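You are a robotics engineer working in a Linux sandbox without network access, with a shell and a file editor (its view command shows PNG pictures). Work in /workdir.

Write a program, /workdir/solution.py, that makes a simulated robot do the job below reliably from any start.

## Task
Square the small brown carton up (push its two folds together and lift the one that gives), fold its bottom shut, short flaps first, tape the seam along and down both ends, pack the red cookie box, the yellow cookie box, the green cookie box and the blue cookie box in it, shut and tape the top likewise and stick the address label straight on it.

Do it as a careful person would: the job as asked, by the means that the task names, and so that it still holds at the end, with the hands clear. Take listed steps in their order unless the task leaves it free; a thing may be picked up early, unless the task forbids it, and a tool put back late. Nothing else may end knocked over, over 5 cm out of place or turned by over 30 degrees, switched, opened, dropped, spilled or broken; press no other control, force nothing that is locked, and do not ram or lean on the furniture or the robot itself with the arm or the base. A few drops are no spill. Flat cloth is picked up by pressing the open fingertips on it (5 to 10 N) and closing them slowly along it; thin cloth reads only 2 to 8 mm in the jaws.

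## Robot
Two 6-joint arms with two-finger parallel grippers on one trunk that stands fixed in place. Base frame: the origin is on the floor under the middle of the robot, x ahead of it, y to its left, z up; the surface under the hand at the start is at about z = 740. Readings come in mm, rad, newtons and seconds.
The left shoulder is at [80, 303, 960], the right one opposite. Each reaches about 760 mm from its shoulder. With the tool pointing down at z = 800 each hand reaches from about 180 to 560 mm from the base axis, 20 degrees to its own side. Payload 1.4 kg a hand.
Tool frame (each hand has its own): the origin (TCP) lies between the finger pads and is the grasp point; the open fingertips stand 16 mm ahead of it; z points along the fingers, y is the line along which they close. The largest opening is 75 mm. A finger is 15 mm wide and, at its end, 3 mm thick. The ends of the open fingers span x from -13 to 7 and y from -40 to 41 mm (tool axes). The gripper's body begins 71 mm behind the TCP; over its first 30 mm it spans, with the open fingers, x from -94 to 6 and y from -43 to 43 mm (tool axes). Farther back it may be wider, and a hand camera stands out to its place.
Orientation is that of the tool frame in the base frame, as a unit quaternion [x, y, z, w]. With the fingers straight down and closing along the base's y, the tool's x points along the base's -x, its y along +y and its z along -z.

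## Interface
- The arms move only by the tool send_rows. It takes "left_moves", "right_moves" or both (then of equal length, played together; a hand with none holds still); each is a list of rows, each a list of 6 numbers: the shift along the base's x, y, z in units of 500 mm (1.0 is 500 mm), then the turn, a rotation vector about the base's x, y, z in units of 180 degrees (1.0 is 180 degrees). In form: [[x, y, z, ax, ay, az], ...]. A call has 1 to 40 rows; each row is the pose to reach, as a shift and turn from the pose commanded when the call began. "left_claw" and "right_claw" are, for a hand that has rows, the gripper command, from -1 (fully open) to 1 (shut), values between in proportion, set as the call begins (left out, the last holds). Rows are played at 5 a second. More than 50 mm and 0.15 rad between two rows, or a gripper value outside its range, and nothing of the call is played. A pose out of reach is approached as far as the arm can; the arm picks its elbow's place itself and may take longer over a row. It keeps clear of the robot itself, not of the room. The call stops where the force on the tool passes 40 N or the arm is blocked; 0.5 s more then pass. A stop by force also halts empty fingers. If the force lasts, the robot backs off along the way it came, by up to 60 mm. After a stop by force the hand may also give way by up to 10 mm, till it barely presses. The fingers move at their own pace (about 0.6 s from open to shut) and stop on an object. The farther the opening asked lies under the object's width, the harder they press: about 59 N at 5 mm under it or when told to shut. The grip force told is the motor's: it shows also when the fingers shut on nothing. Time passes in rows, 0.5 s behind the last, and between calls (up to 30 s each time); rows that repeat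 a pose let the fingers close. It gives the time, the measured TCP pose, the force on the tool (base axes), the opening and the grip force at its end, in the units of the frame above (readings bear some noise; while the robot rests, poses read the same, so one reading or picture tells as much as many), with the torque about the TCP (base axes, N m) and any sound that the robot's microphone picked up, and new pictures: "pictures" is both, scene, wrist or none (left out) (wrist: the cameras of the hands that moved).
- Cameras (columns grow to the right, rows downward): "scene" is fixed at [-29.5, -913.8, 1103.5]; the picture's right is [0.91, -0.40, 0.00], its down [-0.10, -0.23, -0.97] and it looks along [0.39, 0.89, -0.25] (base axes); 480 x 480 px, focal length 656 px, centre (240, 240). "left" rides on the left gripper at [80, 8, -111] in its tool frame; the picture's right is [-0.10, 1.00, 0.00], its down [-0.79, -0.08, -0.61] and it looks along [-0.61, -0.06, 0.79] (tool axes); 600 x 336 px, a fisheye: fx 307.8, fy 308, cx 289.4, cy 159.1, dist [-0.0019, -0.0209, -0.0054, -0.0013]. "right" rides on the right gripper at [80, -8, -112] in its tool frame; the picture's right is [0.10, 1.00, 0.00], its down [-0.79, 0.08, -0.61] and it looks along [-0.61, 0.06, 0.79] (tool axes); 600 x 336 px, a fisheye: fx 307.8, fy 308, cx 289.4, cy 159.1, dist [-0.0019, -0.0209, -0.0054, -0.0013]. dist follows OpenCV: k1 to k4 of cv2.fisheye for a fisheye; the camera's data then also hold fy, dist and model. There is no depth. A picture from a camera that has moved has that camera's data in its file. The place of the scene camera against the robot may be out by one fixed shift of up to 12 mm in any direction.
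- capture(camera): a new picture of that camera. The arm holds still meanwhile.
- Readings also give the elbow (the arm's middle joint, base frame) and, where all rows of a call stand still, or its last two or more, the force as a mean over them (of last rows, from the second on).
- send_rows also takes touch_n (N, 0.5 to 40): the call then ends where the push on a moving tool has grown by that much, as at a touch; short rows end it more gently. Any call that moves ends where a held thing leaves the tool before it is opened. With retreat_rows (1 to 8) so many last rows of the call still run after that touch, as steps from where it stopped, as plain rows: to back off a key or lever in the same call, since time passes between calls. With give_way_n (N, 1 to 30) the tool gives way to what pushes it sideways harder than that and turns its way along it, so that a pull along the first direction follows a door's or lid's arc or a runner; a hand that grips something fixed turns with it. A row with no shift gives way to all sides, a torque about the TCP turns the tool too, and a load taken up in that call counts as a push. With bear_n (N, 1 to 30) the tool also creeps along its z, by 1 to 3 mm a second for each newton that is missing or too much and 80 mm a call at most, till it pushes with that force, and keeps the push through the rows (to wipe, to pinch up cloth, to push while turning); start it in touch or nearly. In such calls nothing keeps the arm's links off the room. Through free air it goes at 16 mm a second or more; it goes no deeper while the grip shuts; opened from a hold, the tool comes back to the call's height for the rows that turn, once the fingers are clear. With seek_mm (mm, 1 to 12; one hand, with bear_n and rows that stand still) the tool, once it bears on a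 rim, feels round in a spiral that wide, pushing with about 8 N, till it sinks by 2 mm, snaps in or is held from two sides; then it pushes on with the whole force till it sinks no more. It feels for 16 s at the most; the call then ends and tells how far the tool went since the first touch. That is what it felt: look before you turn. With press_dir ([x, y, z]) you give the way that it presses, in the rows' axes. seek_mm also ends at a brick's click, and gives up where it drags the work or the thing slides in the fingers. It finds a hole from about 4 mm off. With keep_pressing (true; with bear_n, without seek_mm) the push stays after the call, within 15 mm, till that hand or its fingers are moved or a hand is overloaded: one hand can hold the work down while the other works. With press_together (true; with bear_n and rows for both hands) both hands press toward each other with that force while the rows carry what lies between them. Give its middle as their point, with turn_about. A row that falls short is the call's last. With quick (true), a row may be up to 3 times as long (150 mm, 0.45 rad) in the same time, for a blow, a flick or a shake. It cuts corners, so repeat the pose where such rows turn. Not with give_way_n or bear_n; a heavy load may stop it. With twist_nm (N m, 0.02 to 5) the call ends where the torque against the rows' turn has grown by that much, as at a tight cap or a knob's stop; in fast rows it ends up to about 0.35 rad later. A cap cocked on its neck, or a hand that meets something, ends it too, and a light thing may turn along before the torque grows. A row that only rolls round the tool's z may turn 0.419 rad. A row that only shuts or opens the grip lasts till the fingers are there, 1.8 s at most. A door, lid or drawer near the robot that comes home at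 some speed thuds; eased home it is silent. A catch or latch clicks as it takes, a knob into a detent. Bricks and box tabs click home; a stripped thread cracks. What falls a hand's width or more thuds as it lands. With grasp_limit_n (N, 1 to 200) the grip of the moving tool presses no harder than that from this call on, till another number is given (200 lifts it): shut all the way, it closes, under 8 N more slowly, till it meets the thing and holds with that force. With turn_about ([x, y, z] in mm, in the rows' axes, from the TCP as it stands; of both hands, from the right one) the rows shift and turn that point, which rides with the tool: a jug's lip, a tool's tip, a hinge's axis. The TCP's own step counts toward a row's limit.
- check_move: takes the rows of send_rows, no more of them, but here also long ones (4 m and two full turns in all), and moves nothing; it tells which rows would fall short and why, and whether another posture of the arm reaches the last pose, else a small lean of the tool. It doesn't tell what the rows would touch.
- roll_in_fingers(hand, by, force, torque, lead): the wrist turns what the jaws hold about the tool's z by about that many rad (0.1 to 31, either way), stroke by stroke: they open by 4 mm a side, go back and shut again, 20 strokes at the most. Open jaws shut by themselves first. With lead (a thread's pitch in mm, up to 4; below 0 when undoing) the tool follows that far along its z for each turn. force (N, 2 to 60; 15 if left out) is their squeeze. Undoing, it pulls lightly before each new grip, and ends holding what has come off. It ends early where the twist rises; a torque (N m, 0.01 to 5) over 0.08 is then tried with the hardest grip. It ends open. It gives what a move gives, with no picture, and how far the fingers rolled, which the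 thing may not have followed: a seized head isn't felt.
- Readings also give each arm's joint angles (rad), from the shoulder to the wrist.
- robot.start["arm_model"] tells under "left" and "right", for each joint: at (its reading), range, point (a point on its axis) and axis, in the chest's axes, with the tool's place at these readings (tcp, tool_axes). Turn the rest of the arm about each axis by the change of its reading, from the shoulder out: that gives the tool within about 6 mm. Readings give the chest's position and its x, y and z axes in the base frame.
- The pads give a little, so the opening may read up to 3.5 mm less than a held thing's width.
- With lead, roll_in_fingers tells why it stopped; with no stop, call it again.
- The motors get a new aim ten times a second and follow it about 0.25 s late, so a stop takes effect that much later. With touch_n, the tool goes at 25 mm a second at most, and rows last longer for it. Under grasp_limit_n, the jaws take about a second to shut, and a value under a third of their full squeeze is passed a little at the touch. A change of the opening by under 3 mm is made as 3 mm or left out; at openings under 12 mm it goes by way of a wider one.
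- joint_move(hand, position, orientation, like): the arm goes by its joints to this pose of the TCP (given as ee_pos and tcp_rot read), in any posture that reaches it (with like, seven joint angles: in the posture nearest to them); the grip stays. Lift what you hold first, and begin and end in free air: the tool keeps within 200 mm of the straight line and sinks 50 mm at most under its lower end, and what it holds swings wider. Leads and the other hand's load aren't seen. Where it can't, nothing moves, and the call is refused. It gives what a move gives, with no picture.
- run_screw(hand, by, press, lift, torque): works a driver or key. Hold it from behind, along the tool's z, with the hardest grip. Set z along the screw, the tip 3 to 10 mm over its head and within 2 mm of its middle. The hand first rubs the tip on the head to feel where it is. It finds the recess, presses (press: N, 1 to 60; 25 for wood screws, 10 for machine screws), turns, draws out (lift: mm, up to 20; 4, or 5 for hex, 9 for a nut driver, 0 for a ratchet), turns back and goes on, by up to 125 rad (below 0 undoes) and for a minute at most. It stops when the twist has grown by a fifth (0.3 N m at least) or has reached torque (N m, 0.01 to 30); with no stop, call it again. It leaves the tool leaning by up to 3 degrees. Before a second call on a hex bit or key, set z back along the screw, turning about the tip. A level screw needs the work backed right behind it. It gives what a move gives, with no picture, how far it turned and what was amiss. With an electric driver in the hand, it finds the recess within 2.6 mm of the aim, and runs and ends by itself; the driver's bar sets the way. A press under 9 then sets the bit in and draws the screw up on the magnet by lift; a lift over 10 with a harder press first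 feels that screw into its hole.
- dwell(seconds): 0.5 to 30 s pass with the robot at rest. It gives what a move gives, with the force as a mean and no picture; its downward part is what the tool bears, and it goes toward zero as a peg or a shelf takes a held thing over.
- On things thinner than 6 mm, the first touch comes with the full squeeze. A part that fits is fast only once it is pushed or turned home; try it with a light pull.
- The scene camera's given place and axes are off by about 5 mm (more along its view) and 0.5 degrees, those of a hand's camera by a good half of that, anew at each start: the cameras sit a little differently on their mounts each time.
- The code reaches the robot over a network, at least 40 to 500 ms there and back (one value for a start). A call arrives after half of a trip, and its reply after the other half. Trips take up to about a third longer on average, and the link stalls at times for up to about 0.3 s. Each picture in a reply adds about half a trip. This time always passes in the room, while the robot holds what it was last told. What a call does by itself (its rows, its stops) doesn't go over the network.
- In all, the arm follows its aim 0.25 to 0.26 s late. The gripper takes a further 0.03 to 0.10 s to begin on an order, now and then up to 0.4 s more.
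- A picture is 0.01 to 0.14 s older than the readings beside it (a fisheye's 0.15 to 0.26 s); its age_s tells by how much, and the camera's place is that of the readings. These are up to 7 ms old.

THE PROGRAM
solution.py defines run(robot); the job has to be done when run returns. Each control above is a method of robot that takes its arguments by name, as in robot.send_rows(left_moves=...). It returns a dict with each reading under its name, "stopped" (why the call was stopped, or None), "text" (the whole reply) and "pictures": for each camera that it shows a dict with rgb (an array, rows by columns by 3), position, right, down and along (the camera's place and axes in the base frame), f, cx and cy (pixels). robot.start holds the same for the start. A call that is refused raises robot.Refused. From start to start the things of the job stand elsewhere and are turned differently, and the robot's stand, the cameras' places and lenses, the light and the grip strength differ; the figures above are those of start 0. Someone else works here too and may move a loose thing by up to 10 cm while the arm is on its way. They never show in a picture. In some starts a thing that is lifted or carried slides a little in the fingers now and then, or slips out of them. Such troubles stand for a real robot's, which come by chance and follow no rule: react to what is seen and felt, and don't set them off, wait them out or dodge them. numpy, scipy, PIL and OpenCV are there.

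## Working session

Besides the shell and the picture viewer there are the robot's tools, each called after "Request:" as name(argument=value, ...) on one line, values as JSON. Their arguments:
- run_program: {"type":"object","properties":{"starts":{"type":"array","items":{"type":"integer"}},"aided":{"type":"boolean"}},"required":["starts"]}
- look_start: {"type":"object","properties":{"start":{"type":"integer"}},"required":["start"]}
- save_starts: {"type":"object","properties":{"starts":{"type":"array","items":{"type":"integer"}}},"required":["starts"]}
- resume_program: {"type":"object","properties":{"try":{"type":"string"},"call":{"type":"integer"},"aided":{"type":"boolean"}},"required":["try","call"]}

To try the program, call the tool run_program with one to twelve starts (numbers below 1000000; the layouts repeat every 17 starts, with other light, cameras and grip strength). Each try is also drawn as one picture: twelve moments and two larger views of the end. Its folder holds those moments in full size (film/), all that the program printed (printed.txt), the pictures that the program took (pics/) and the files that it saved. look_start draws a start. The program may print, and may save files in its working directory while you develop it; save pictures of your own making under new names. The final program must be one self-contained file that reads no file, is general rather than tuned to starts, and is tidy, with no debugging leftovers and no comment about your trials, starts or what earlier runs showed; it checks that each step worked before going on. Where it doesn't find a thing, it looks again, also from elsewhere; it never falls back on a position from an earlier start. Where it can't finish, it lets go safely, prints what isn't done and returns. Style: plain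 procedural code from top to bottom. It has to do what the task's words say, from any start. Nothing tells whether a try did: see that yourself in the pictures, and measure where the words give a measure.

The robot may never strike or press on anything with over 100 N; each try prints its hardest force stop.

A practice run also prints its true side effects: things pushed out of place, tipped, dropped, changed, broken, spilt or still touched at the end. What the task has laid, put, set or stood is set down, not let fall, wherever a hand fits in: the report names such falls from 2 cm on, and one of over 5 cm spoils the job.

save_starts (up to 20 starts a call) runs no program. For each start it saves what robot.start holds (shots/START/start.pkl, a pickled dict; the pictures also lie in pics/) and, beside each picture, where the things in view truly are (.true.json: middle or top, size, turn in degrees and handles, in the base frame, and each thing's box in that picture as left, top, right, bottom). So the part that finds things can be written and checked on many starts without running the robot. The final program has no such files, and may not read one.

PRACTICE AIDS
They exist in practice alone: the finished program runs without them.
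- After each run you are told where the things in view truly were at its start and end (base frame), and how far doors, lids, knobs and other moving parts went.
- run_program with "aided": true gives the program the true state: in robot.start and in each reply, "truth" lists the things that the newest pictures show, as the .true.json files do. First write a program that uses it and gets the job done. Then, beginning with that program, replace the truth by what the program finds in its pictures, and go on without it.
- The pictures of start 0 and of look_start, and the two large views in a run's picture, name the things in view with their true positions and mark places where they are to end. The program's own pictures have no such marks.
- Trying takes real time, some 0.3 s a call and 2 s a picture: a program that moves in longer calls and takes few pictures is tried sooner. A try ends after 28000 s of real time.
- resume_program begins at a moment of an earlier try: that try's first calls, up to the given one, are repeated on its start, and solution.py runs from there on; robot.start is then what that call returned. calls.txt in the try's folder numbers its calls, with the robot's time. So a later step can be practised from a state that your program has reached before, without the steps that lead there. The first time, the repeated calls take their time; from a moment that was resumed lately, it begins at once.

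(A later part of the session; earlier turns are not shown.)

Request:
run_program(starts=[100,101,102,103,104,105,106,107,108,109])

```text
start 100: the program ran to its end; ended at 1176 s after 556 calls; force stops 0; side effects: none; picture: runs/146_start100/film.png
truly, at the start (base frame, mm): red cookie box middle [353.0, 408.0, 759.0], turned 174.0 degrees; small brown carton inside top [568.0, 25.0, 818.0], turned 178.0 degrees; yellow cookie box middle [440.0, 176.0, 759.0], turned 9.0 degrees; green cookie box middle [467.0, 403.0, 759.0], turned 161.0 degrees; blue cookie box middle [617.0, 220.0, 759.0], turned 152.0 degrees; address label middle [573.0, -374.0, 815.0], turned -85.0 degrees; small brown carton right wall middle [391.0, -12.0, 744.0], turned to 2.0 degrees (shut 90.0, open 0.0); small brown carton right top flap middle [388.0, -97.0, 744.0], turned to -0.0 degrees (shut 90.0, open 0.0); small brown carton back wall middle [416.0, -13.0, 750.0], turned to 178.0 degrees (shut 90.0, open 0.0); small brown carton back top flap middle [413.0, -101.0, 750.0], turned to 0.0 degrees (shut 90.0, open 0.0); small brown carton right bottom flap middle [395.0, 72.0, 744.0], turned to -0.0 degrees (shut 90.0, open 0.0); small brown carton back bottom flap middle [420.0, 74.0, 750.0], turned to 0.0 degrees (shut 90.0, open 0.0); red tape gun middle [486.0, -257.0, 769.0], turned 15.0 degrees; small brown carton front top flap middle [562.0, -107.0, 741.0], turned to 0.0 degrees (shut 90.0, open 0.0); small brown carton left wall middle [591.0, -21.0, 748.0], turned to 2.0 degrees (shut 90.0, open 0.0); small brown carton front bottom flap middle [570.0, 68.0, 741.0], turned to 0.0 degrees (shut 90.0, open 0.0)
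truly, at the end (base frame, mm): small brown carton middle [485.0, -22.0, 791.0], turned -89.0 degrees; small brown carton inside top [408.0, -24.0, 747.0], turned -89.0 degrees; address label middle [379.0, -24.0, 843.0], turned 0.0 degrees; small brown carton right top flap middle [408.0, -89.0, 838.0], turned to 90.0 degrees (shut 90.0, open 0.0); small brown carton back top flap middle [370.0, -29.0, 841.0], turned to 90.3 degrees (shut 90.0, open 0.0); small brown carton left top flap middle [408.0, 38.0, 838.0], turned to 90.0 degrees (shut 90.0, open 0.0); small brown carton right wall middle [410.0, -127.0, 791.0], turned to 88.1 degrees (shut 90.0, open 0.0); small brown carton front top flap middle [447.0, -23.0, 841.0], turned to 90.2 degrees (shut 90.0, open 0.0); small brown carton left wall middle [407.0, 76.0, 791.0], turned to 88.1 degrees (shut 90.0, open 0.0); red tape gun middle [479.0, -258.0, 769.0], turned 16.0 degrees
truly, parts that move: small brown carton right wall turns from 90 (shut) to 0 (open) degrees: 2 at the start, 2 to 92.5 on the way, 88.1 at the end; small brown carton right top flap turns from 90 (shut) to 0 (open) degrees: -0 at the start, -0.9 to 134.4 on the way, 90 at the end; small brown carton back wall turns from 90 (shut) to 0 (open) degrees: 178 at the start, 45 to 178 on the way, 91.9 at the end; small brown carton back top flap turns from 90 (shut) to 0 (open) degrees: 0 at the start, -0.2 to 90.3 on the way, 90.3 at the end; small brown carton right bottom flap turns from 90 (shut) to 0 (open) degrees: -0 at the start, -0 to 150.8 on the way, 89.7 at the end; small brown carton back bottom flap turns from 90 (shut) to 0 (open) degrees: 0 at the start, -7.4 to 90.3 on the way, 90 at the end; small brown carton front top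 flap turns from 90 (shut) to 0 (open) degrees: 0 at the start, -6.9 to 90.3 on the way, 90.2 at the end; small brown carton left wall turns from 90 (shut) to 0 (open) degrees: 2 at the start, 2 to 135 on the way, 88.1 at the end
The carton is packed, taped and labelled.

start 101: the program ran to its end; ended at 714 s after 357 calls; force stops 0; side effects: none; picture: runs/146_start101/film.png
truly, at the start (base frame, mm): red cookie box middle [495.0, 415.0, 759.0], turned -148.0 degrees; small brown carton inside top [418.0, 87.0, 818.0], turned -95.0 degrees; yellow cookie box middle [644.0, 333.0, 759.0], turned -137.0 degrees; green cookie box middle [387.0, 268.0, 759.0], turned 102.0 degrees; blue cookie box middle [680.0, -14.0, 759.0], turned 97.0 degrees; address label middle [550.0, -449.0, 815.0], turned -94.0 degrees; small brown carton back bottom flap middle [362.0, -59.0, 750.0], turned to 0.0 degrees (shut 90.0, open 0.0); small brown carton right bottom flap middle [363.0, -84.0, 744.0], turned to -0.0 degrees (shut 90.0, open 0.0); small brown carton back wall middle [449.0, -66.0, 750.0], turned to 178.0 degrees (shut 90.0, open 0.0); small brown carton right wall middle [447.0, -92.0, 744.0], turned to 2.0 degrees (shut 90.0, open 0.0); small brown carton front bottom flap middle [375.0, 90.0, 741.0], turned to 0.0 degrees (shut 90.0, open 0.0); small brown carton left bottom flap middle [380.0, 115.0, 748.0], turned to 0.0 degrees (shut 90.0, open 0.0); small brown carton left wall middle [464.0, 108.0, 748.0], turned to 2.0 degrees (shut 90.0, open 0.0); small brown carton back top flap middle [537.0, -74.0, 750.0], turned to 0.0 degrees (shut 90.0, open 0.0); small brown carton right top flap middle [532.0, -99.0, 744.0],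 turned to -0.0 degrees (shut 90.0, open 0.0); small brown carton front top flap middle [550.0, 76.0, 741.0], turned to 0.0 degrees (shut 90.0, open 0.0)
truly, at the end (base frame, mm): small brown carton middle [433.0, 43.0, 791.0], turned -125.0 degrees; red cookie box middle [488.0, 422.0, 759.0], turned -146.0 degrees; yellow cookie box middle [644.0, 333.0, 759.0], turned -137.0 degrees; green cookie box middle [378.0, 433.0, 759.0], turned 18.0 degrees; blue cookie box middle [408.0, 346.0, 759.0], turned 124.0 degrees; address label middle [550.0, -449.0, 815.0], turned -94.0 degrees; small brown carton right top flap middle [310.0, 3.0, 876.0], turned to 0.6 degrees (shut 90.0, open 0.0); small brown carton front top flap middle [432.0, 44.0, 879.0], turned to 1.2 degrees (shut 90.0, open 0.0); small brown carton right wall middle [310.0, 2.0, 791.0], turned to 87.6 degrees (shut 90.0, open 0.0); small brown carton back top flap middle [305.0, 127.0, 879.0], turned to 0.8 degrees (shut 90.0, open 0.0); small brown carton front bottom flap middle [402.0, 65.0, 742.0], turned to 90.2 degrees (shut 90.0, open 0.0); small brown carton back wall middle [305.0, 127.0, 791.0], turned to 92.4 degrees (shut 90.0, open 0.0); small brown carton left top flap middle [428.0, 168.0, 876.0], turned to 0.0 degrees (shut 90.0, open 0.0); small brown carton left wall middle [428.0, 168.0, 791.0], turned to 87.6 degrees (shut 90.0, open 0.0); small brown carton left bottom flap middle [407.0, 136.0, 745.0], turned to 89.9 degrees (shut 90.0, open 0.0); red tape gun middle [388.0, -401.0, 769.0], turned 54.0 degrees
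truly, parts that move: small brown carton back bottom flap turns from 90 (shut) to 0 (open) degrees: 0 at the start, -6.8 to 90.3 on the way, 90.2 at the end; small brown carton right bottom flap turns from 90 (shut) to 0 (open) degrees: -0 at the start, -0 to 150.7 on the way, 89.9 at the end; small brown carton back wall turns from 90 (shut) to 0 (open) degrees: 178 at the start, 45 to 178 on the way, 92.4 at the end; small brown carton right wall turns from 90 (shut) to 0 (open) degrees: 2 at the start, 2 to 135 on the way, 87.6 at the end; small brown carton front bottom flap turns from 90 (shut) to 0 (open) degrees: 0 at the start, 0 to 90.3 on the way, 90.2 at the end; small brown carton left bottom flap turns from 90 (shut) to 0 (open) degrees: 0 at the start, -0.6 to 151.4 on the way, 89.9 at the end; small brown carton left wall turns from 90 (shut) to 0 (open) degrees: 2 at the start, 2 to 135 on the way, 87.6 at the end; small brown carton back top flap turns from 90 (shut) to 0 (open) degrees: 0 at the start, 0 to 2.4 on the way, 0.8 at the end
Stopped because a move fell short. Not done: packing the cookie boxes, folding the top shut, taking the tape gun again, taping the top, laying the tape gun down, sticking the label on, putting the tape gun back.

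start 102: the program ran to its end; ended at 467 s after 261 calls; force stops 0; side effects: tape gun is still touched; picture: runs/146_start102/film.png
truly, at the start (base frame, mm): small brown carton middle [350.0, 84.0, 741.0], turned -99.0 degrees; red cookie box middle [305.0, 311.0, 759.0], turned -77.0 degrees; small brown carton inside top [306.0, 91.0, 818.0], turned -99.0 degrees; yellow cookie box middle [413.0, 425.0, 759.0], turned -144.0 degrees; green cookie box middle [437.0, 292.0, 759.0], turned -54.0 degrees; blue cookie box middle [534.0, 454.0, 759.0], turned 179.0 degrees; address label middle [371.0, -434.0, 815.0], turned -90.0 degrees; small brown carton front bottom flap middle [263.0, 98.0, 741.0], turned to 0.0 degrees (shut 90.0, open 0.0); small brown carton back bottom flap middle [239.0, -50.0, 750.0], turned to 0.0 degrees (shut 90.0, open 0.0); small brown carton left bottom flap middle [271.0, 122.0, 748.0], turned to 0.0 degrees (shut 90.0, open 0.0); small brown carton back wall middle [326.0, -64.0, 750.0], turned to 178.0 degrees (shut 90.0, open 0.0); small brown carton left wall middle [354.0, 108.0, 748.0], turned to 2.0 degrees (shut 90.0, open 0.0); small brown carton left top flap middle [437.0, 95.0, 748.0], turned to 0.0 degrees (shut 90.0, open 0.0); small brown carton front top flap middle [437.0, 70.0, 741.0], turned to 0.0 degrees (shut 90.0, open 0.0); small brown carton back top flap middle [413.0, -78.0, 750.0], turned to 0.0 degrees (shut 90.0, open 0.0); red tape gun middle [444.0, -260.0, 769.0], turned 20.0 degrees
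truly, at the end (base frame, mm): small brown carton middle [331.0, -7.0, 865.0], turned -96.0 degrees; red cookie box middle [305.0, 311.0, 759.0], turned -77.0 degrees; small brown carton inside top [407.0, -16.0, 910.0], turned -96.0 degrees; yellow cookie box middle [413.0, 425.0, 759.0], turned -144.0 degrees; green cookie box middle [342.0, 490.0, 759.0], turned 20.0 degrees; blue cookie box middle [534.0, 454.0, 759.0], turned 179.0 degrees; address label middle [371.0, -434.0, 815.0], turned -90.0 degrees; red tape gun middle [410.0, 159.0, 992.0], turned -91.0 degrees; small brown carton front bottom flap middle [369.0, -11.0, 915.0], turned to 90.3 degrees (shut 90.0, open 0.0); small brown carton right bottom flap middle [402.0, -82.0, 912.0], turned to 90.0 degrees (shut 90.0, open 0.0); small brown carton back bottom flap middle [445.0, -26.0, 915.0], turned to 90.3 degrees (shut 90.0, open 0.0); small brown carton left bottom flap middle [412.0, 45.0, 912.0], turned to 90.0 degrees (shut 90.0, open 0.0); small brown carton right wall middle [396.0, -120.0, 865.0], turned to 87.4 degrees (shut 90.0, open 0.0); small brown carton back wall middle [483.0, -30.0, 865.0], turned to 92.6 degrees (shut 90.0, open 0.0); small brown carton left wall middle [418.0, 82.0, 865.0], turned to 87.4 degrees (shut 90.0, open 0.0); small brown carton front top flap middle [331.0, -7.0, 778.0], turned to -0.9 degrees (shut 90.0, open 0.0)
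truly, parts that move: small brown carton front bottom flap turns from 90 (shut) to 0 (open) degrees: 0 at the start, 0 to 90.3 on the way, 90.3 at the end; small brown carton back bottom flap turns from 90 (shut) to 0 (open) degrees: 0 at the start, -7.1 to 90.3 on the way, 90.3 at the end; small brown carton left bottom flap turns from 90 (shut) to 0 (open) degrees: 0 at the start, -0.5 to 152.1 on the way, 90 at the end; small brown carton back wall turns from 90 (shut) to 0 (open) degrees: 178 at the start, 45 to 178 on the way, 92.6 at the end; small brown carton left wall turns from 90 (shut) to 0 (open) degrees: 2 at the start, 2 to 135 on the way, 87.4 at the end; small brown carton left top flap turns from 90 (shut) to 0 (open) degrees: 0 at the start, 0 to 0 on the way, 0 at the end; small brown carton front top flap turns from 90 (shut) to 0 (open) degrees: 0 at the start, -1.5 to 3.1 on the way, -0.9 at the end; small brown carton back top flap turns from 90 (shut) to 0 (open) degrees: 0 at the start, 0 to 2.6 on the way, 1.5 at the end
Stopped because a move was stopped (stopped in row 1 (left hand): the arm was blocked (hand on something outside); the commanded pose is now the measured one). Not done: taping the bottom, laying the tape gun aside, turning the carton over, packing the cookie boxes, folding the top shut, taking the tape gun again, taping the top, laying the tape gun down, sticking the label on, putting the tape gun back.

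start 103: the program ran to its end; ended at 1118 s after 547 calls; force stops 0; side effects: none; picture: runs/146_start103/film.png
truly, at the start (base frame, mm): small brown carton middle [412.0, 87.0, 741.0], turned -90.0 degrees; red cookie box middle [355.0, 397.0, 759.0], turned 170.0 degrees; small brown carton inside top [368.0, 88.0, 818.0], turned -90.0 degrees; yellow cookie box middle [361.0, 302.0, 759.0], turned 106.0 degrees; green cookie box middle [568.0, 343.0, 759.0], turned 70.0 degrees; blue cookie box middle [588.0, 241.0, 759.0], turned -162.0 degrees; address label middle [493.0, -393.0, 815.0], turned -90.0 degrees; small brown carton left bottom flap middle [328.0, 113.0, 748.0], turned to 0.0 degrees (shut 90.0, open 0.0); small brown carton left wall middle [412.0, 112.0, 748.0], turned to 2.0 degrees (shut 90.0, open 0.0); small brown carton front bottom flap middle [324.0, 88.0, 741.0], turned to 0.0 degrees (shut 90.0, open 0.0); red tape gun middle [418.0, -269.0, 769.0], turned 10.0 degrees; small brown carton left top flap middle [497.0, 112.0, 748.0], turned to 0.0 degrees (shut 90.0, open 0.0); label feeder middle [519.0, -394.0, 777.0], turned -90.0 degrees; small brown carton front top flap middle [500.0, 87.0, 741.0], turned to 0.0 degrees (shut 90.0, open 0.0); small brown carton right bottom flap middle [326.0, -87.0, 744.0], turned to -0.0 degrees (shut 90.0, open 0.0); small brown carton back bottom flap middle [323.0, -62.0, 750.0], turned to 0.0 degrees (shut 90.0, open 0.0)
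truly, at the end (base frame, mm): small brown carton middle [485.0, -19.0, 791.0], turned -87.0 degrees; address label middle [377.0, -25.0, 843.0], turned 3.0 degrees; small brown carton right top flap middle [410.0, -88.0, 838.0], turned to 90.0 degrees (shut 90.0, open 0.0); small brown carton left top flap middle [406.0, 39.0, 838.0], turned to 90.0 degrees (shut 90.0, open 0.0); small brown carton back top flap middle [370.0, -29.0, 841.0], turned to 90.3 degrees (shut 90.0, open 0.0); small brown carton right wall middle [413.0, -126.0, 791.0], turned to 88.0 degrees (shut 90.0, open 0.0); small brown carton front top flap middle [447.0, -20.0, 841.0], turned to 89.9 degrees (shut 90.0, open 0.0); small brown carton left wall middle [403.0, 77.0, 791.0], turned to 88.0 degrees (shut 90.0, open 0.0); red tape gun middle [408.0, -270.0, 769.0], turned 11.0 degrees
truly, parts that move: small brown carton left bottom flap turns from 90 (shut) to 0 (open) degrees: 0 at the start, -0.1 to 152.2 on the way, 89.7 at the end; small brown carton left wall turns from 90 (shut) to 0 (open) degrees: 2 at the start, 2 to 135 on the way, 88 at the end; small brown carton front bottom flap turns from 90 (shut) to 0 (open) degrees: 0 at the start, 0 to 90.3 on the way, 90 at the end; small brown carton left top flap turns from 90 (shut) to 0 (open) degrees: 0 at the start, 0 to 134.4 on the way, 90 at the end; small brown carton front top flap turns from 90 (shut) to 0 (open) degrees: 0 at the start, -6.2 to 89.9 on the way, 89.9 at the end; small brown carton right bottom flap turns from 90 (shut) to 0 (open) degrees: -0 at the start, -0 to 151.2 on the way, 89.7 at the end; small brown carton back bottom flap turns from 90 (shut) to 0 (open) degrees: 0 at the start, -7.6 to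 90.2 on the way, 90 at the end; small brown carton right wall turns from 90 (shut) to 0 (open) degrees: 2 at the start, 2 to 92.4 on the way, 88 at the end
The carton is packed, taped and labelled.

start 104: the program ran to its end; ended at 147 s after 68 calls; force stops 0; side effects: none; picture: runs/146_start104/film.png
truly, at the start (base frame, mm): red cookie box middle [-13.0, 564.0, 759.0], turned 147.0 degrees; small brown carton inside top [215.0, 206.0, 818.0], turned -31.0 degrees; yellow cookie box middle [354.0, 467.0, 759.0], turned -42.0 degrees; green cookie box middle [190.0, 652.0, 759.0], turned 44.0 degrees; blue cookie box middle [161.0, 486.0, 759.0], turned 8.0 degrees; address label middle [701.0, 141.0, 815.0], turned -42.0 degrees; small brown carton left top flap middle [259.0, 330.0, 748.0], turned to 0.0 degrees (shut 90.0, open 0.0); small brown carton front top flap middle [282.0, 320.0, 741.0], turned to 0.0 degrees (shut 90.0, open 0.0); small brown carton back bottom flap middle [322.0, 92.0, 750.0], turned to 0.0 degrees (shut 90.0, open 0.0); small brown carton left wall middle [216.0, 257.0, 748.0], turned to 2.0 degrees (shut 90.0, open 0.0); small brown carton back wall middle [366.0, 168.0, 750.0], turned to 178.0 degrees (shut 90.0, open 0.0); small brown carton front bottom flap middle [193.0, 169.0, 741.0], turned to 0.0 degrees (shut 90.0, open 0.0); small brown carton back top flap middle [411.0, 243.0, 750.0], turned to 0.0 degrees (shut 90.0, open 0.0); small brown carton left bottom flap middle [173.0, 184.0, 748.0], turned to 0.0 degrees (shut 90.0, open 0.0); red tape gun middle [501.0, 62.0, 769.0], turned 53.0 degrees; carton leaflet middle [567.0, 513.0, 873.0], turned -45.0 degrees
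truly, at the end (base frame, mm): red cookie box middle [-13.0, 564.0, 759.0], turned 147.0 degrees; small brown carton inside top [215.0, 206.0, 818.0], turned -31.0 degrees; yellow cookie box middle [354.0, 467.0, 759.0], turned -42.0 degrees; green cookie box middle [190.0, 652.0, 759.0], turned 44.0 degrees; blue cookie box middle [161.0, 486.0, 759.0], turned 8.0 degrees; address label middle [701.0, 141.0, 815.0], turned -42.0 degrees
truly, parts that move: small brown carton left top flap turns from 90 (shut) to 0 (open) degrees: 0 at the start, 0 to 0 on the way, 0 at the end; small brown carton front top flap turns from 90 (shut) to 0 (open) degrees: 0 at the start, 0 to 0 on the way, 0 at the end; small brown carton back bottom flap turns from 90 (shut) to 0 (open) degrees: 0 at the start, 0 to 0 on the way, 0 at the end; small brown carton left wall turns from 90 (shut) to 0 (open) degrees: 2 at the start, 2 to 2 on the way, 2 at the end; small brown carton back wall turns from 90 (shut) to 0 (open) degrees: 178 at the start, 178 to 178 on the way, 178 at the end; small brown carton front bottom flap turns from 90 (shut) to 0 (open) degrees: 0 at the start, 0 to 0 on the way, 0 at the end; small brown carton back top flap turns from 90 (shut) to 0 (open) degrees: 0 at the start, 0 to 0 on the way, 0 at the end; small brown carton left bottom flap turns from 90 (shut) to 0 (open) degrees: 0 at the start, 0 to 0 on the way, 0 at the end
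Stopped because the table does not stand in front of both arms. Not done: laying the carton straight, squaring the carton up, standing it bottom up, folding its bottom shut, taking the tape gun, taping the bottom, laying the tape gun aside, turning the carton over, packing the cookie boxes, folding the top shut, taking the tape gun again, taping the top, laying the tape gun down, sticking the label on, putting the tape gun back.

start 105: the program ran to its end; ended at 952 s after 447 calls; force stops 0; side effects: none; picture: runs/146_start105/film.png
truly, at the start (base frame, mm): small brown carton middle [326.0, 75.0, 741.0], turned -86.0 degrees; red cookie box middle [322.0, 368.0, 759.0], turned -81.0 degrees; small brown carton inside top [281.0, 72.0, 818.0], turned -86.0 degrees; yellow cookie box middle [338.0, 258.0, 759.0], turned -169.0 degrees; green cookie box middle [434.0, 375.0, 759.0], turned -44.0 degrees; blue cookie box middle [499.0, 221.0, 759.0], turned -153.0 degrees; address label middle [442.0, -398.0, 815.0], turned -86.0 degrees; small brown carton back bottom flap middle [248.0, -80.0, 750.0], turned to 0.0 degrees (shut 90.0, open 0.0); small brown carton back wall middle [336.0, -75.0, 750.0], turned to 178.0 degrees (shut 90.0, open 0.0); small brown carton front bottom flap middle [238.0, 69.0, 741.0], turned to 0.0 degrees (shut 90.0, open 0.0); small brown carton left bottom flap middle [240.0, 95.0, 748.0], turned to 0.0 degrees (shut 90.0, open 0.0); small brown carton left wall middle [324.0, 100.0, 748.0], turned to 2.0 degrees (shut 90.0, open 0.0); small brown carton back top flap middle [423.0, -69.0, 750.0], turned to 0.0 degrees (shut 90.0, open 0.0); small brown carton front top flap middle [414.0, 81.0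, 741.0], turned to 0.0 degrees (shut 90.0, open 0.0); small brown carton left top flap middle [409.0, 106.0, 748.0], turned to 0.0 degrees (shut 90.0, open 0.0); red tape gun middle [358.0, -280.0, 769.0], turned 14.0 degrees
truly, at the end (base frame, mm): small brown carton middle [470.0, 12.0, 791.0], turned -85.0 degrees; red cookie box middle [359.0, 53.0, 765.0], turned 87.0 degrees; small brown carton inside top [394.0, 6.0, 747.0], turned -85.0 degrees; yellow cookie box middle [435.0, 54.0, 765.0], turned 94.0 degrees; green cookie box middle [370.0, -53.0, 765.0], turned 98.0 degrees; blue cookie box middle [444.0, -44.0, 765.0], turned -87.0 degrees; address label middle [442.0, -398.0, 815.0], turned -86.0 degrees; small brown carton left top flap middle [390.0, 67.0, 839.0], turned to 88.6 degrees (shut 90.0, open 0.0); small brown carton front top flap middle [441.0, 10.0, 865.0], turned to 50.5 degrees (shut 90.0, open 0.0); small brown carton back top flap middle [349.0, -3.0, 864.0], turned to 53.2 degrees (shut 90.0, open 0.0); small brown carton left wall middle [386.0, 105.0, 791.0], turned to 88.0 degrees (shut 90.0, open 0.0); red tape gun middle [297.0, -380.0, 769.0], turned 86.0 degrees; small brown carton right top flap middle [399.0, -60.0, 839.0], turned to 88.7 degrees (shut 90.0, open 0.0); small brown carton left bottom flap middle [390.0, 67.0, 745.0], turned to 89.7 degrees (shut 90.0, open 0.0); small brown carton back wall middle [318.0, -5.0, 791.0], turned to 92.0 degrees (shut 90.0, open 0.0); small brown carton front bottom flap middle [432.0, 9.0, 741.0], turned to 90.0 degrees (shut 90.0, open 0.0)
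truly, parts that move: small brown carton back bottom flap turns from 90 (shut) to 0 (open) degrees: 0 at the start, -8.2 to 90 on the way, 90 at the end; small brown carton back wall turns from 90 (shut) to 0 (open) degrees: 178 at the start, 45 to 178 on the way, 92 at the end; small brown carton front bottom flap turns from 90 (shut) to 0 (open) degrees: 0 at the start, 0 to 90.3 on the way, 90 at the end; small brown carton left bottom flap turns from 90 (shut) to 0 (open) degrees: 0 at the start, -0.5 to 151.6 on the way, 89.7 at the end; small brown carton left wall turns from 90 (shut) to 0 (open) degrees: 2 at the start, 2 to 135 on the way, 88 at the end; small brown carton back top flap turns from 90 (shut) to 0 (open) degrees: 0 at the start, -0.3 to 90.3 on the way, 53.2 at the end; small brown carton front top flap turns from 90 (shut) to 0 (open) degrees: 0 at the start, -6.5 to 86.2 on the way, 50.5 at the end; small brown carton left top flap turns from 90 (shut) to 0 (open) degrees: 0 at the start, 0 to 134.4 on the way, 88.6 at the end
Stopped because a move fell short. Not done: taking the tape gun again, taping the top, laying the tape gun down, sticking the label on, putting the tape gun back.

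start 106: the program ran to its end; ended at 1142 s after 518 calls; force stops 0; side effects: post carton back top is still touched; post carton front top is still touched; picture: runs/146_start106/film.png
truly, at the start (base frame, mm): red cookie box middle [437.0, 376.0, 759.0], turned -102.0 degrees; small brown carton inside top [412.0, 39.0, 818.0], turned -101.0 degrees; yellow cookie box middle [543.0, 223.0, 759.0], turned 1.0 degrees; green cookie box middle [688.0, 219.0, 759.0], turned 95.0 degrees; blue cookie box middle [632.0, -95.0, 759.0], turned -161.0 degrees; address label middle [447.0, -472.0, 815.0], turned -91.0 degrees; small brown carton left bottom flap middle [378.0, 71.0, 748.0], turned to 0.0 degrees (shut 90.0, open 0.0); small brown carton front bottom flap middle [370.0, 47.0, 741.0], turned to 0.0 degrees (shut 90.0, open 0.0); small brown carton left wall middle [461.0, 55.0, 748.0], turned to 2.0 degrees (shut 90.0, open 0.0); label feeder middle [473.0, -472.0, 777.0], turned -91.0 degrees; red tape gun middle [425.0, -311.0, 769.0], turned 6.0 degrees; small brown carton left top flap middle [544.0, 38.0, 748.0], turned to 0.0 degrees (shut 90.0, open 0.0); small brown carton front top flap middle [542.0, 13.0, 741.0], turned to 0.0 degrees (shut 90.0, open 0.0); small brown carton back bottom flap middle [340.0, -100.0, 750.0], turned to 0.0 degrees (shut 90.0, open 0.0); small brown carton back wall middle [427.0, -117.0, 750.0], turned to 178.0 degrees (shut 90.0, open 0.0); small brown carton right bottom flap middle [339.0, -125.0, 744.0], turned to -0.0 degrees (shut 90.0, open 0.0)
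truly, at the end (base frame, mm): small brown carton middle [480.0, -13.0, 791.0], turned -89.0 degrees; red cookie box middle [377.0, 37.0, 765.0], turned 88.0 degrees; small brown carton inside top [404.0, -14.0, 747.0], turned -89.0 degrees; yellow cookie box middle [447.0, 37.0, 765.0], turned -89.0 degrees; green cookie box middle [448.0, -70.0, 765.0], turned 91.0 degrees; blue cookie box middle [378.0, -66.0, 765.0], turned -88.0 degrees; address label middle [447.0, -472.0, 815.0], turned -91.0 degrees; small brown carton left top flap middle [404.0, 47.0, 838.0], turned to 90.0 degrees (shut 90.0, open 0.0); small brown carton front top flap middle [443.0, -14.0, 846.0], turned to 83.6 degrees (shut 90.0, open 0.0); small brown carton left wall middle [402.0, 85.0, 791.0], turned to 88.0 degrees (shut 90.0, open 0.0); small brown carton back top flap middle [366.0, -20.0, 841.0], turned to 90.3 degrees (shut 90.0, open 0.0); small brown carton left bottom flap middle [404.0, 47.0, 745.0], turned to 89.7 degrees (shut 90.0, open 0.0); small brown carton back wall middle [328.0, -21.0, 791.0], turned to 92.0 degrees (shut 90.0, open 0.0); small brown carton right top flap middle [404.0, -81.0, 838.0], turned to 90.0 degrees (shut 90.0, open 0.0); small brown carton front bottom flap middle [442.0, -14.0, 741.0], turned to 90.0 degrees (shut 90.0, open 0.0); small brown carton back bottom flap middle [366.0, -20.0, 741.0], turned to 90.0 degrees (shut 90.0, open 0.0)
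truly, parts that move: small brown carton left bottom flap turns from 90 (shut) to 0 (open) degrees: 0 at the start, 0 to 152.4 on the way, 89.7 at the end; small brown carton front bottom flap turns from 90 (shut) to 0 (open) degrees: 0 at the start, 0 to 90.3 on the way, 90 at the end; small brown carton left wall turns from 90 (shut) to 0 (open) degrees: 2 at the start, 2 to 135 on the way, 88 at the end; small brown carton left top flap turns from 90 (shut) to 0 (open) degrees: 0 at the start, 0 to 134.4 on the way, 90 at the end; small brown carton front top flap turns from 90 (shut) to 0 (open) degrees: 0 at the start, -6.4 to 87.3 on the way, 83.6 at the end; small brown carton back bottom flap turns from 90 (shut) to 0 (open) degrees: 0 at the start, -7 to 90.1 on the way, 90 at the end; small brown carton back wall turns from 90 (shut) to 0 (open) degrees: 178 at the start, 45 to 178 on the way, 92 at the end; small brown carton right bottom flap turns from 90 (shut) to 0 (open) degrees: -0 at the start, -0 to 150.6 on the way, 89.7 at the end
Stopped because a move fell short. Not done: taping the top, laying the tape gun down, sticking the label on, putting the tape gun back.

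start 107: the program ran to its end; ended at 1249 s after 561 calls; force stops 0; side effects: none; picture: runs/146_start107/film.png
truly, at the start (base frame, mm): small brown carton middle [377.0, 119.0, 741.0], turned -64.0 degrees; red cookie box middle [331.0, 358.0, 759.0], turned 132.0 degrees; small brown carton inside top [337.0, 100.0, 818.0], turned -64.0 degrees; yellow cookie box middle [512.0, 396.0, 759.0], turned -14.0 degrees; green cookie box middle [354.0, 485.0, 759.0], turned 62.0 degrees; blue cookie box middle [575.0, 224.0, 759.0], turned 159.0 degrees; address label middle [606.0, -375.0, 815.0], turned -100.0 degrees; small brown carton front bottom flap middle [297.0, 81.0, 741.0], turned to 0.0 degrees (shut 90.0, open 0.0); small brown carton back bottom flap middle [362.0, -54.0, 750.0], turned to 0.0 degrees (shut 90.0, open 0.0); small brown carton left bottom flap middle [290.0, 105.0, 748.0], turned to 0.0 degrees (shut 90.0, open 0.0); small brown carton right bottom flap middle [376.0, -76.0, 744.0], turned to -0.0 degrees (shut 90.0, open 0.0); small brown carton back wall middle [442.0, -16.0, 750.0], turned to 178.0 degrees (shut 90.0, open 0.0); small brown carton left wall middle [366.0, 141.0, 748.0], turned to 2.0 degrees (shut 90.0, open 0.0); small brown carton left top flap middle [442.0, 178.0, 748.0], turned to 0.0 degrees (shut 90.0, open 0.0); small brown carton front top flap middle [456.0, 157.0, 741.0], turned to 0.0 degrees (shut 90.0, open 0.0); small brown carton back top flap middle [521.0, 22.0, 750.0], turned to 0.0 degrees (shut 90.0, open 0.0)
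truly, at the end (base frame, mm): small brown carton middle [486.0, -17.0, 791.0], turned -88.0 degrees; small brown carton inside top [409.0, -20.0, 747.0], turned -88.0 degrees; address label middle [380.0, -19.0, 843.0], turned 1.0 degrees; small brown carton right top flap middle [411.0, -86.0, 838.0], turned to 90.0 degrees (shut 90.0, open 0.0); small brown carton left top flap middle [408.0, 41.0, 838.0], turned to 90.0 degrees (shut 90.0, open 0.0); small brown carton back top flap middle [371.0, -26.0, 841.0], turned to 90.3 degrees (shut 90.0, open 0.0); small brown carton right wall middle [413.0, -124.0, 791.0], turned to 88.0 degrees (shut 90.0, open 0.0); red tape gun middle [367.0, -276.0, 769.0], turned 11.0 degrees; small brown carton left wall middle [405.0, 79.0, 791.0], turned to 88.0 degrees (shut 90.0, open 0.0); small brown carton front top flap middle [448.0, -18.0, 841.0], turned to 90.0 degrees (shut 90.0, open 0.0)
truly, parts that move: small brown carton front bottom flap turns from 90 (shut) to 0 (open) degrees: 0 at the start, 0 to 90.3 on the way, 90 at the end; small brown carton back bottom flap turns from 90 (shut) to 0 (open) degrees: 0 at the start, -6.6 to 90.3 on the way, 90 at the end; small brown carton left bottom flap turns from 90 (shut) to 0 (open) degrees: 0 at the start, -0.3 to 152.5 on the way, 89.7 at the end; small brown carton right bottom flap turns from 90 (shut) to 0 (open) degrees: -0 at the start, -0 to 151.1 on the way, 89.7 at the end; small brown carton back wall turns from 90 (shut) to 0 (open) degrees: 178 at the start, 45 to 178 on the way, 92 at the end; small brown carton left wall turns from 90 (shut) to 0 (open) degrees: 2 at the start, 2 to 135 on the way, 88 at the end; small brown carton left top flap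 turns from 90 (shut) to 0 (open) degrees: 0 at the start, 0 to 134.4 on the way, 90 at the end; small brown carton front top flap turns from 90 (shut) to 0 (open) degrees: 0 at the start, -5.8 to 90.1 on the way, 90 at the end
The carton is packed, taped and labelled.

start 108: the program ran to its end; ended at 1190 s after 571 calls; force stops 0; side effects: none; picture: runs/146_start108/film.png
truly, at the start (base frame, mm): small brown carton middle [434.0, 146.0, 741.0], turned -87.0 degrees; red cookie box middle [251.0, 297.0, 759.0], turned -131.0 degrees; small brown carton inside top [389.0, 144.0, 818.0], turned -87.0 degrees; yellow cookie box middle [368.0, 337.0, 759.0], turned -101.0 degrees; green cookie box middle [305.0, 485.0, 759.0], turned 66.0 degrees; blue cookie box middle [510.0, 350.0, 759.0], turned -75.0 degrees; address label middle [523.0, -371.0, 815.0], turned -87.0 degrees; small brown carton back bottom flap middle [353.0, -8.0, 750.0], turned to 0.0 degrees (shut 90.0, open 0.0); small brown carton front bottom flap middle [346.0, 141.0, 741.0], turned to 0.0 degrees (shut 90.0, open 0.0); small brown carton left bottom flap middle [348.0, 167.0, 748.0], turned to 0.0 degrees (shut 90.0, open 0.0); small brown carton back wall middle [441.0, -4.0, 750.0], turned to 178.0 degrees (shut 90.0, open 0.0); small brown carton left wall middle [432.0, 171.0, 748.0], turned to 2.0 degrees (shut 90.0, open 0.0); small brown carton back top flap middle [529.0, 0.0, 750.0], turned to 0.0 degrees (shut 90.0, open 0.0); red tape gun middle [401.0, -223.0, 769.0], turned 18.0 degrees; small brown carton front top flap middle [521.0, 150.0, 741.0], turned to 0.0 degrees (shut 90.0, open 0.0); small brown carton left top flap middle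 [517.0, 175.0, 748.0], turned to 0.0 degrees (shut 90.0, open 0.0)
truly, at the end (base frame, mm): small brown carton middle [490.0, -21.0, 791.0], turned -88.0 degrees; address label middle [383.0, -27.0, 843.0], turned 2.0 degrees; small brown carton right top flap middle [414.0, -90.0, 838.0], turned to 90.0 degrees (shut 90.0, open 0.0); small brown carton back top flap middle [375.0, -30.0, 841.0], turned to 90.3 degrees (shut 90.0, open 0.0); small brown carton left top flap middle [413.0, 37.0, 838.0], turned to 90.0 degrees (shut 90.0, open 0.0); small brown carton right wall middle [417.0, -128.0, 791.0], turned to 88.1 degrees (shut 90.0, open 0.0); small brown carton front top flap middle [452.0, -23.0, 841.0], turned to 89.8 degrees (shut 90.0, open 0.0); red tape gun middle [393.0, -225.0, 769.0], turned 19.0 degrees
truly, parts that move: small brown carton back bottom flap turns from 90 (shut) to 0 (open) degrees: 0 at the start, -7.2 to 90.3 on the way, 90 at the end; small brown carton front bottom flap turns from 90 (shut) to 0 (open) degrees: 0 at the start, 0 to 90.3 on the way, 90 at the end; small brown carton left bottom flap turns from 90 (shut) to 0 (open) degrees: 0 at the start, 0 to 152.4 on the way, 89.7 at the end; small brown carton back wall turns from 90 (shut) to 0 (open) degrees: 178 at the start, 45 to 178 on the way, 91.9 at the end; small brown carton left wall turns from 90 (shut) to 0 (open) degrees: 2 at the start, 2 to 135 on the way, 88.1 at the end; small brown carton back top flap turns from 90 (shut) to 0 (open) degrees: 0 at the start, 0 to 90.3 on the way, 90.3 at the end; small brown carton front top flap turns from 90 (shut) to 0 (open) degrees: 0 at the start, -5.9 to 89.9 on the way, 89.8 at the end; small brown carton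 left top flap turns from 90 (shut) to 0 (open) degrees: 0 at the start, 0 to 134.4 on the way, 90 at the end
The carton is packed, taped and labelled.

start 109: the program ran to its end; ended at 1090 s after 537 calls; force stops 0; side effects: none; picture: runs/146_start109/film.png
truly, at the start (base frame, mm): small brown carton middle [285.0, 96.0, 741.0], turned -95.0 degrees; red cookie box middle [230.0, 405.0, 759.0], turned -48.0 degrees; small brown carton inside top [241.0, 100.0, 818.0], turned -95.0 degrees; yellow cookie box middle [247.0, 292.0, 759.0], turned -172.0 degrees; green cookie box middle [467.0, 402.0, 759.0], turned 163.0 degrees; blue cookie box middle [483.0, 228.0, 759.0], turned 123.0 degrees; address label middle [501.0, -419.0, 815.0], turned -78.0 degrees; small brown carton back wall middle [272.0, -54.0, 750.0], turned to 178.0 degrees (shut 90.0, open 0.0); small brown carton back bottom flap middle [184.0, -46.0, 750.0], turned to 0.0 degrees (shut 90.0, open 0.0); small brown carton back top flap middle [359.0, -61.0, 750.0], turned to 0.0 degrees (shut 90.0, open 0.0); small brown carton left wall middle [287.0, 121.0, 748.0], turned to 2.0 degrees (shut 90.0, open 0.0); small brown carton front bottom flap middle [197.0, 103.0, 741.0], turned to 0.0 degrees (shut 90.0, open 0.0); small brown carton front top flap middle [373.0, 88.0, 741.0], turned to 0.0 degrees (shut 90.0, open 0.0); small brown carton left bottom flap middle [203.0, 128.0, 748.0], turned to 0.0 degrees (shut 90.0, open 0.0); small brown carton left top flap middle [371.0, 113.0, 748.0], turned to 0.0 degrees (shut 90.0, open 0.0); red tape gun middle [357.0, -254.0, 769.0], turned 12.0 degrees
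truly, at the end (base frame, mm): small brown carton middle [481.0, -19.0, 791.0], turned -88.0 degrees; address label middle [372.0, -17.0, 843.0], turned 1.0 degrees; small brown carton right top flap middle [405.0, -87.0, 838.0], turned to 90.0 degrees (shut 90.0, open 0.0); small brown carton left top flap middle [403.0, 40.0, 838.0], turned to 90.0 degrees (shut 90.0, open 0.0); small brown carton back top flap middle [366.0, -28.0, 841.0], turned to 90.3 degrees (shut 90.0, open 0.0); small brown carton right wall middle [408.0, -125.0, 791.0], turned to 88.0 degrees (shut 90.0, open 0.0); red tape gun middle [348.0, -254.0, 769.0], turned 13.0 degrees; small brown carton front top flap middle [443.0, -20.0, 841.0], turned to 90.1 degrees (shut 90.0, open 0.0); small brown carton left wall middle [401.0, 78.0, 791.0], turned to 88.0 degrees (shut 90.0, open 0.0)
truly, parts that move: small brown carton back wall turns from 90 (shut) to 0 (open) degrees: 178 at the start, 45 to 178 on the way, 92 at the end; small brown carton back bottom flap turns from 90 (shut) to 0 (open) degrees: 0 at the start, -8.4 to 90.3 on the way, 90 at the end; small brown carton back top flap turns from 90 (shut) to 0 (open) degrees: 0 at the start, -0.2 to 90.3 on the way, 90.3 at the end; small brown carton left wall turns from 90 (shut) to 0 (open) degrees: 2 at the start, 2 to 135 on the way, 88 at the end; small brown carton front bottom flap turns from 90 (shut) to 0 (open) degrees: 0 at the start, 0 to 90.3 on the way, 90 at the end; small brown carton front top flap turns from 90 (shut) to 0 (open) degrees: 0 at the start, -6.5 to 90.1 on the way, 90.1 at the end; small brown carton left bottom flap turns from 90 (shut) to 0 (open) degrees: 0 at the start, -0.4 to 151.9 on the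 way, 89.7 at the end; small brown carton left top flap turns from 90 (shut) to 0 (open) degrees: 0 at the start, -0.3 to 134.4 on the way, 90 at the end
The carton is packed, taped and labelled.
```

```bash
cd /workdir; ls runs/146_start101; for s in 101 102 105 106; do echo == $s; tail -12 runs/146_start$s/calls.txt | cut -c1-260; done; grep -c ok /tmp/sim146.txt; grep FAIL /tmp/sim146.txt
```

```text
calls.txt
film
film.png
pics
printed.txt
solution.py
== 101
346 696.8 s send_rows
347 696.9 s capture
348 699.4 s send_rows
349 699.5 s capture
350 703.8 s send_rows
351 703.9 s capture
352 705.8 s send_rows
353 708.8 s send_rows
354 710.0 s send_rows
355 711.6 s send_rows
356 713.2 s send_rows
357 714.2 s send_rows
== 102
250 454.8 s send_rows
251 454.8 s capture
252 457.1 s send_rows
253 457.1 s capture
254 459.9 s send_rows
255 460.0 s capture
256 462.2 s send_rows
257 462.3 s capture
258 463.3 s send_rows
259 464.0 s send_rows
260 465.6 s send_rows
261 466.5 s send_rows
== 105
436 923.1 s send_rows
437 923.3 s capture
438 925.4 s send_rows
439 932.3 s send_rows
440 934.0 s send_rows
441 935.7 s send_rows
442 943.2 s send_rows
443 945.9 s send_rows
444 947.5 s send_rows
445 948.6 s send_rows
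446 950.3 s send_rows
447 951.6 s send_rows
== 106
507 1118.0 s send_rows
508 1118.3 s capture
509 1120.5 s send_rows
510 1122.5 s send_rows
511 1124.3 s send_rows
512 1125.3 s send_rows
513 1133.2 s send_rows
514 1136.0 s send_rows
515 1137.8 s send_rows
516 1139.0 s send_rows
517 1140.8 s send_rows
518 1142.0 s send_rows
126
4.5 FAIL 9 the green is out of reach ['rearrange', 'draw_cookie'] n218 14s | turn_over* r gun=1
7.6 FAIL 9 the red is out of reach ['rearrange', 'draw_cookie'] n219 16s | turn_over r gun=-2; turn_over r gun=-3
7.9 FAIL 9 the yellow is out of reach ['rearrange', 'draw_cookie'] n217 19s | 
9.5 FAIL 9 the green is out of reach ['rearrange', 'draw_cookie'] n218 16s | 
10.5 FAIL 9 the blue is out of reach ['rearrange', 'draw_cookie'] n209 16s | 
13.8 FAIL 9 the yellow is out of reach ['rearrange', 'draw_cookie'] n221 18s | 
13.9 FAIL 5 the tape gun could not be taken [] n171 17s | 
15.2 FAIL 12 the left hand cannot steady the carton behind the gun ['roll_tape', 'end_tape'] n329 26s | turn_over* r gun=0; turn_over r gun=0
```

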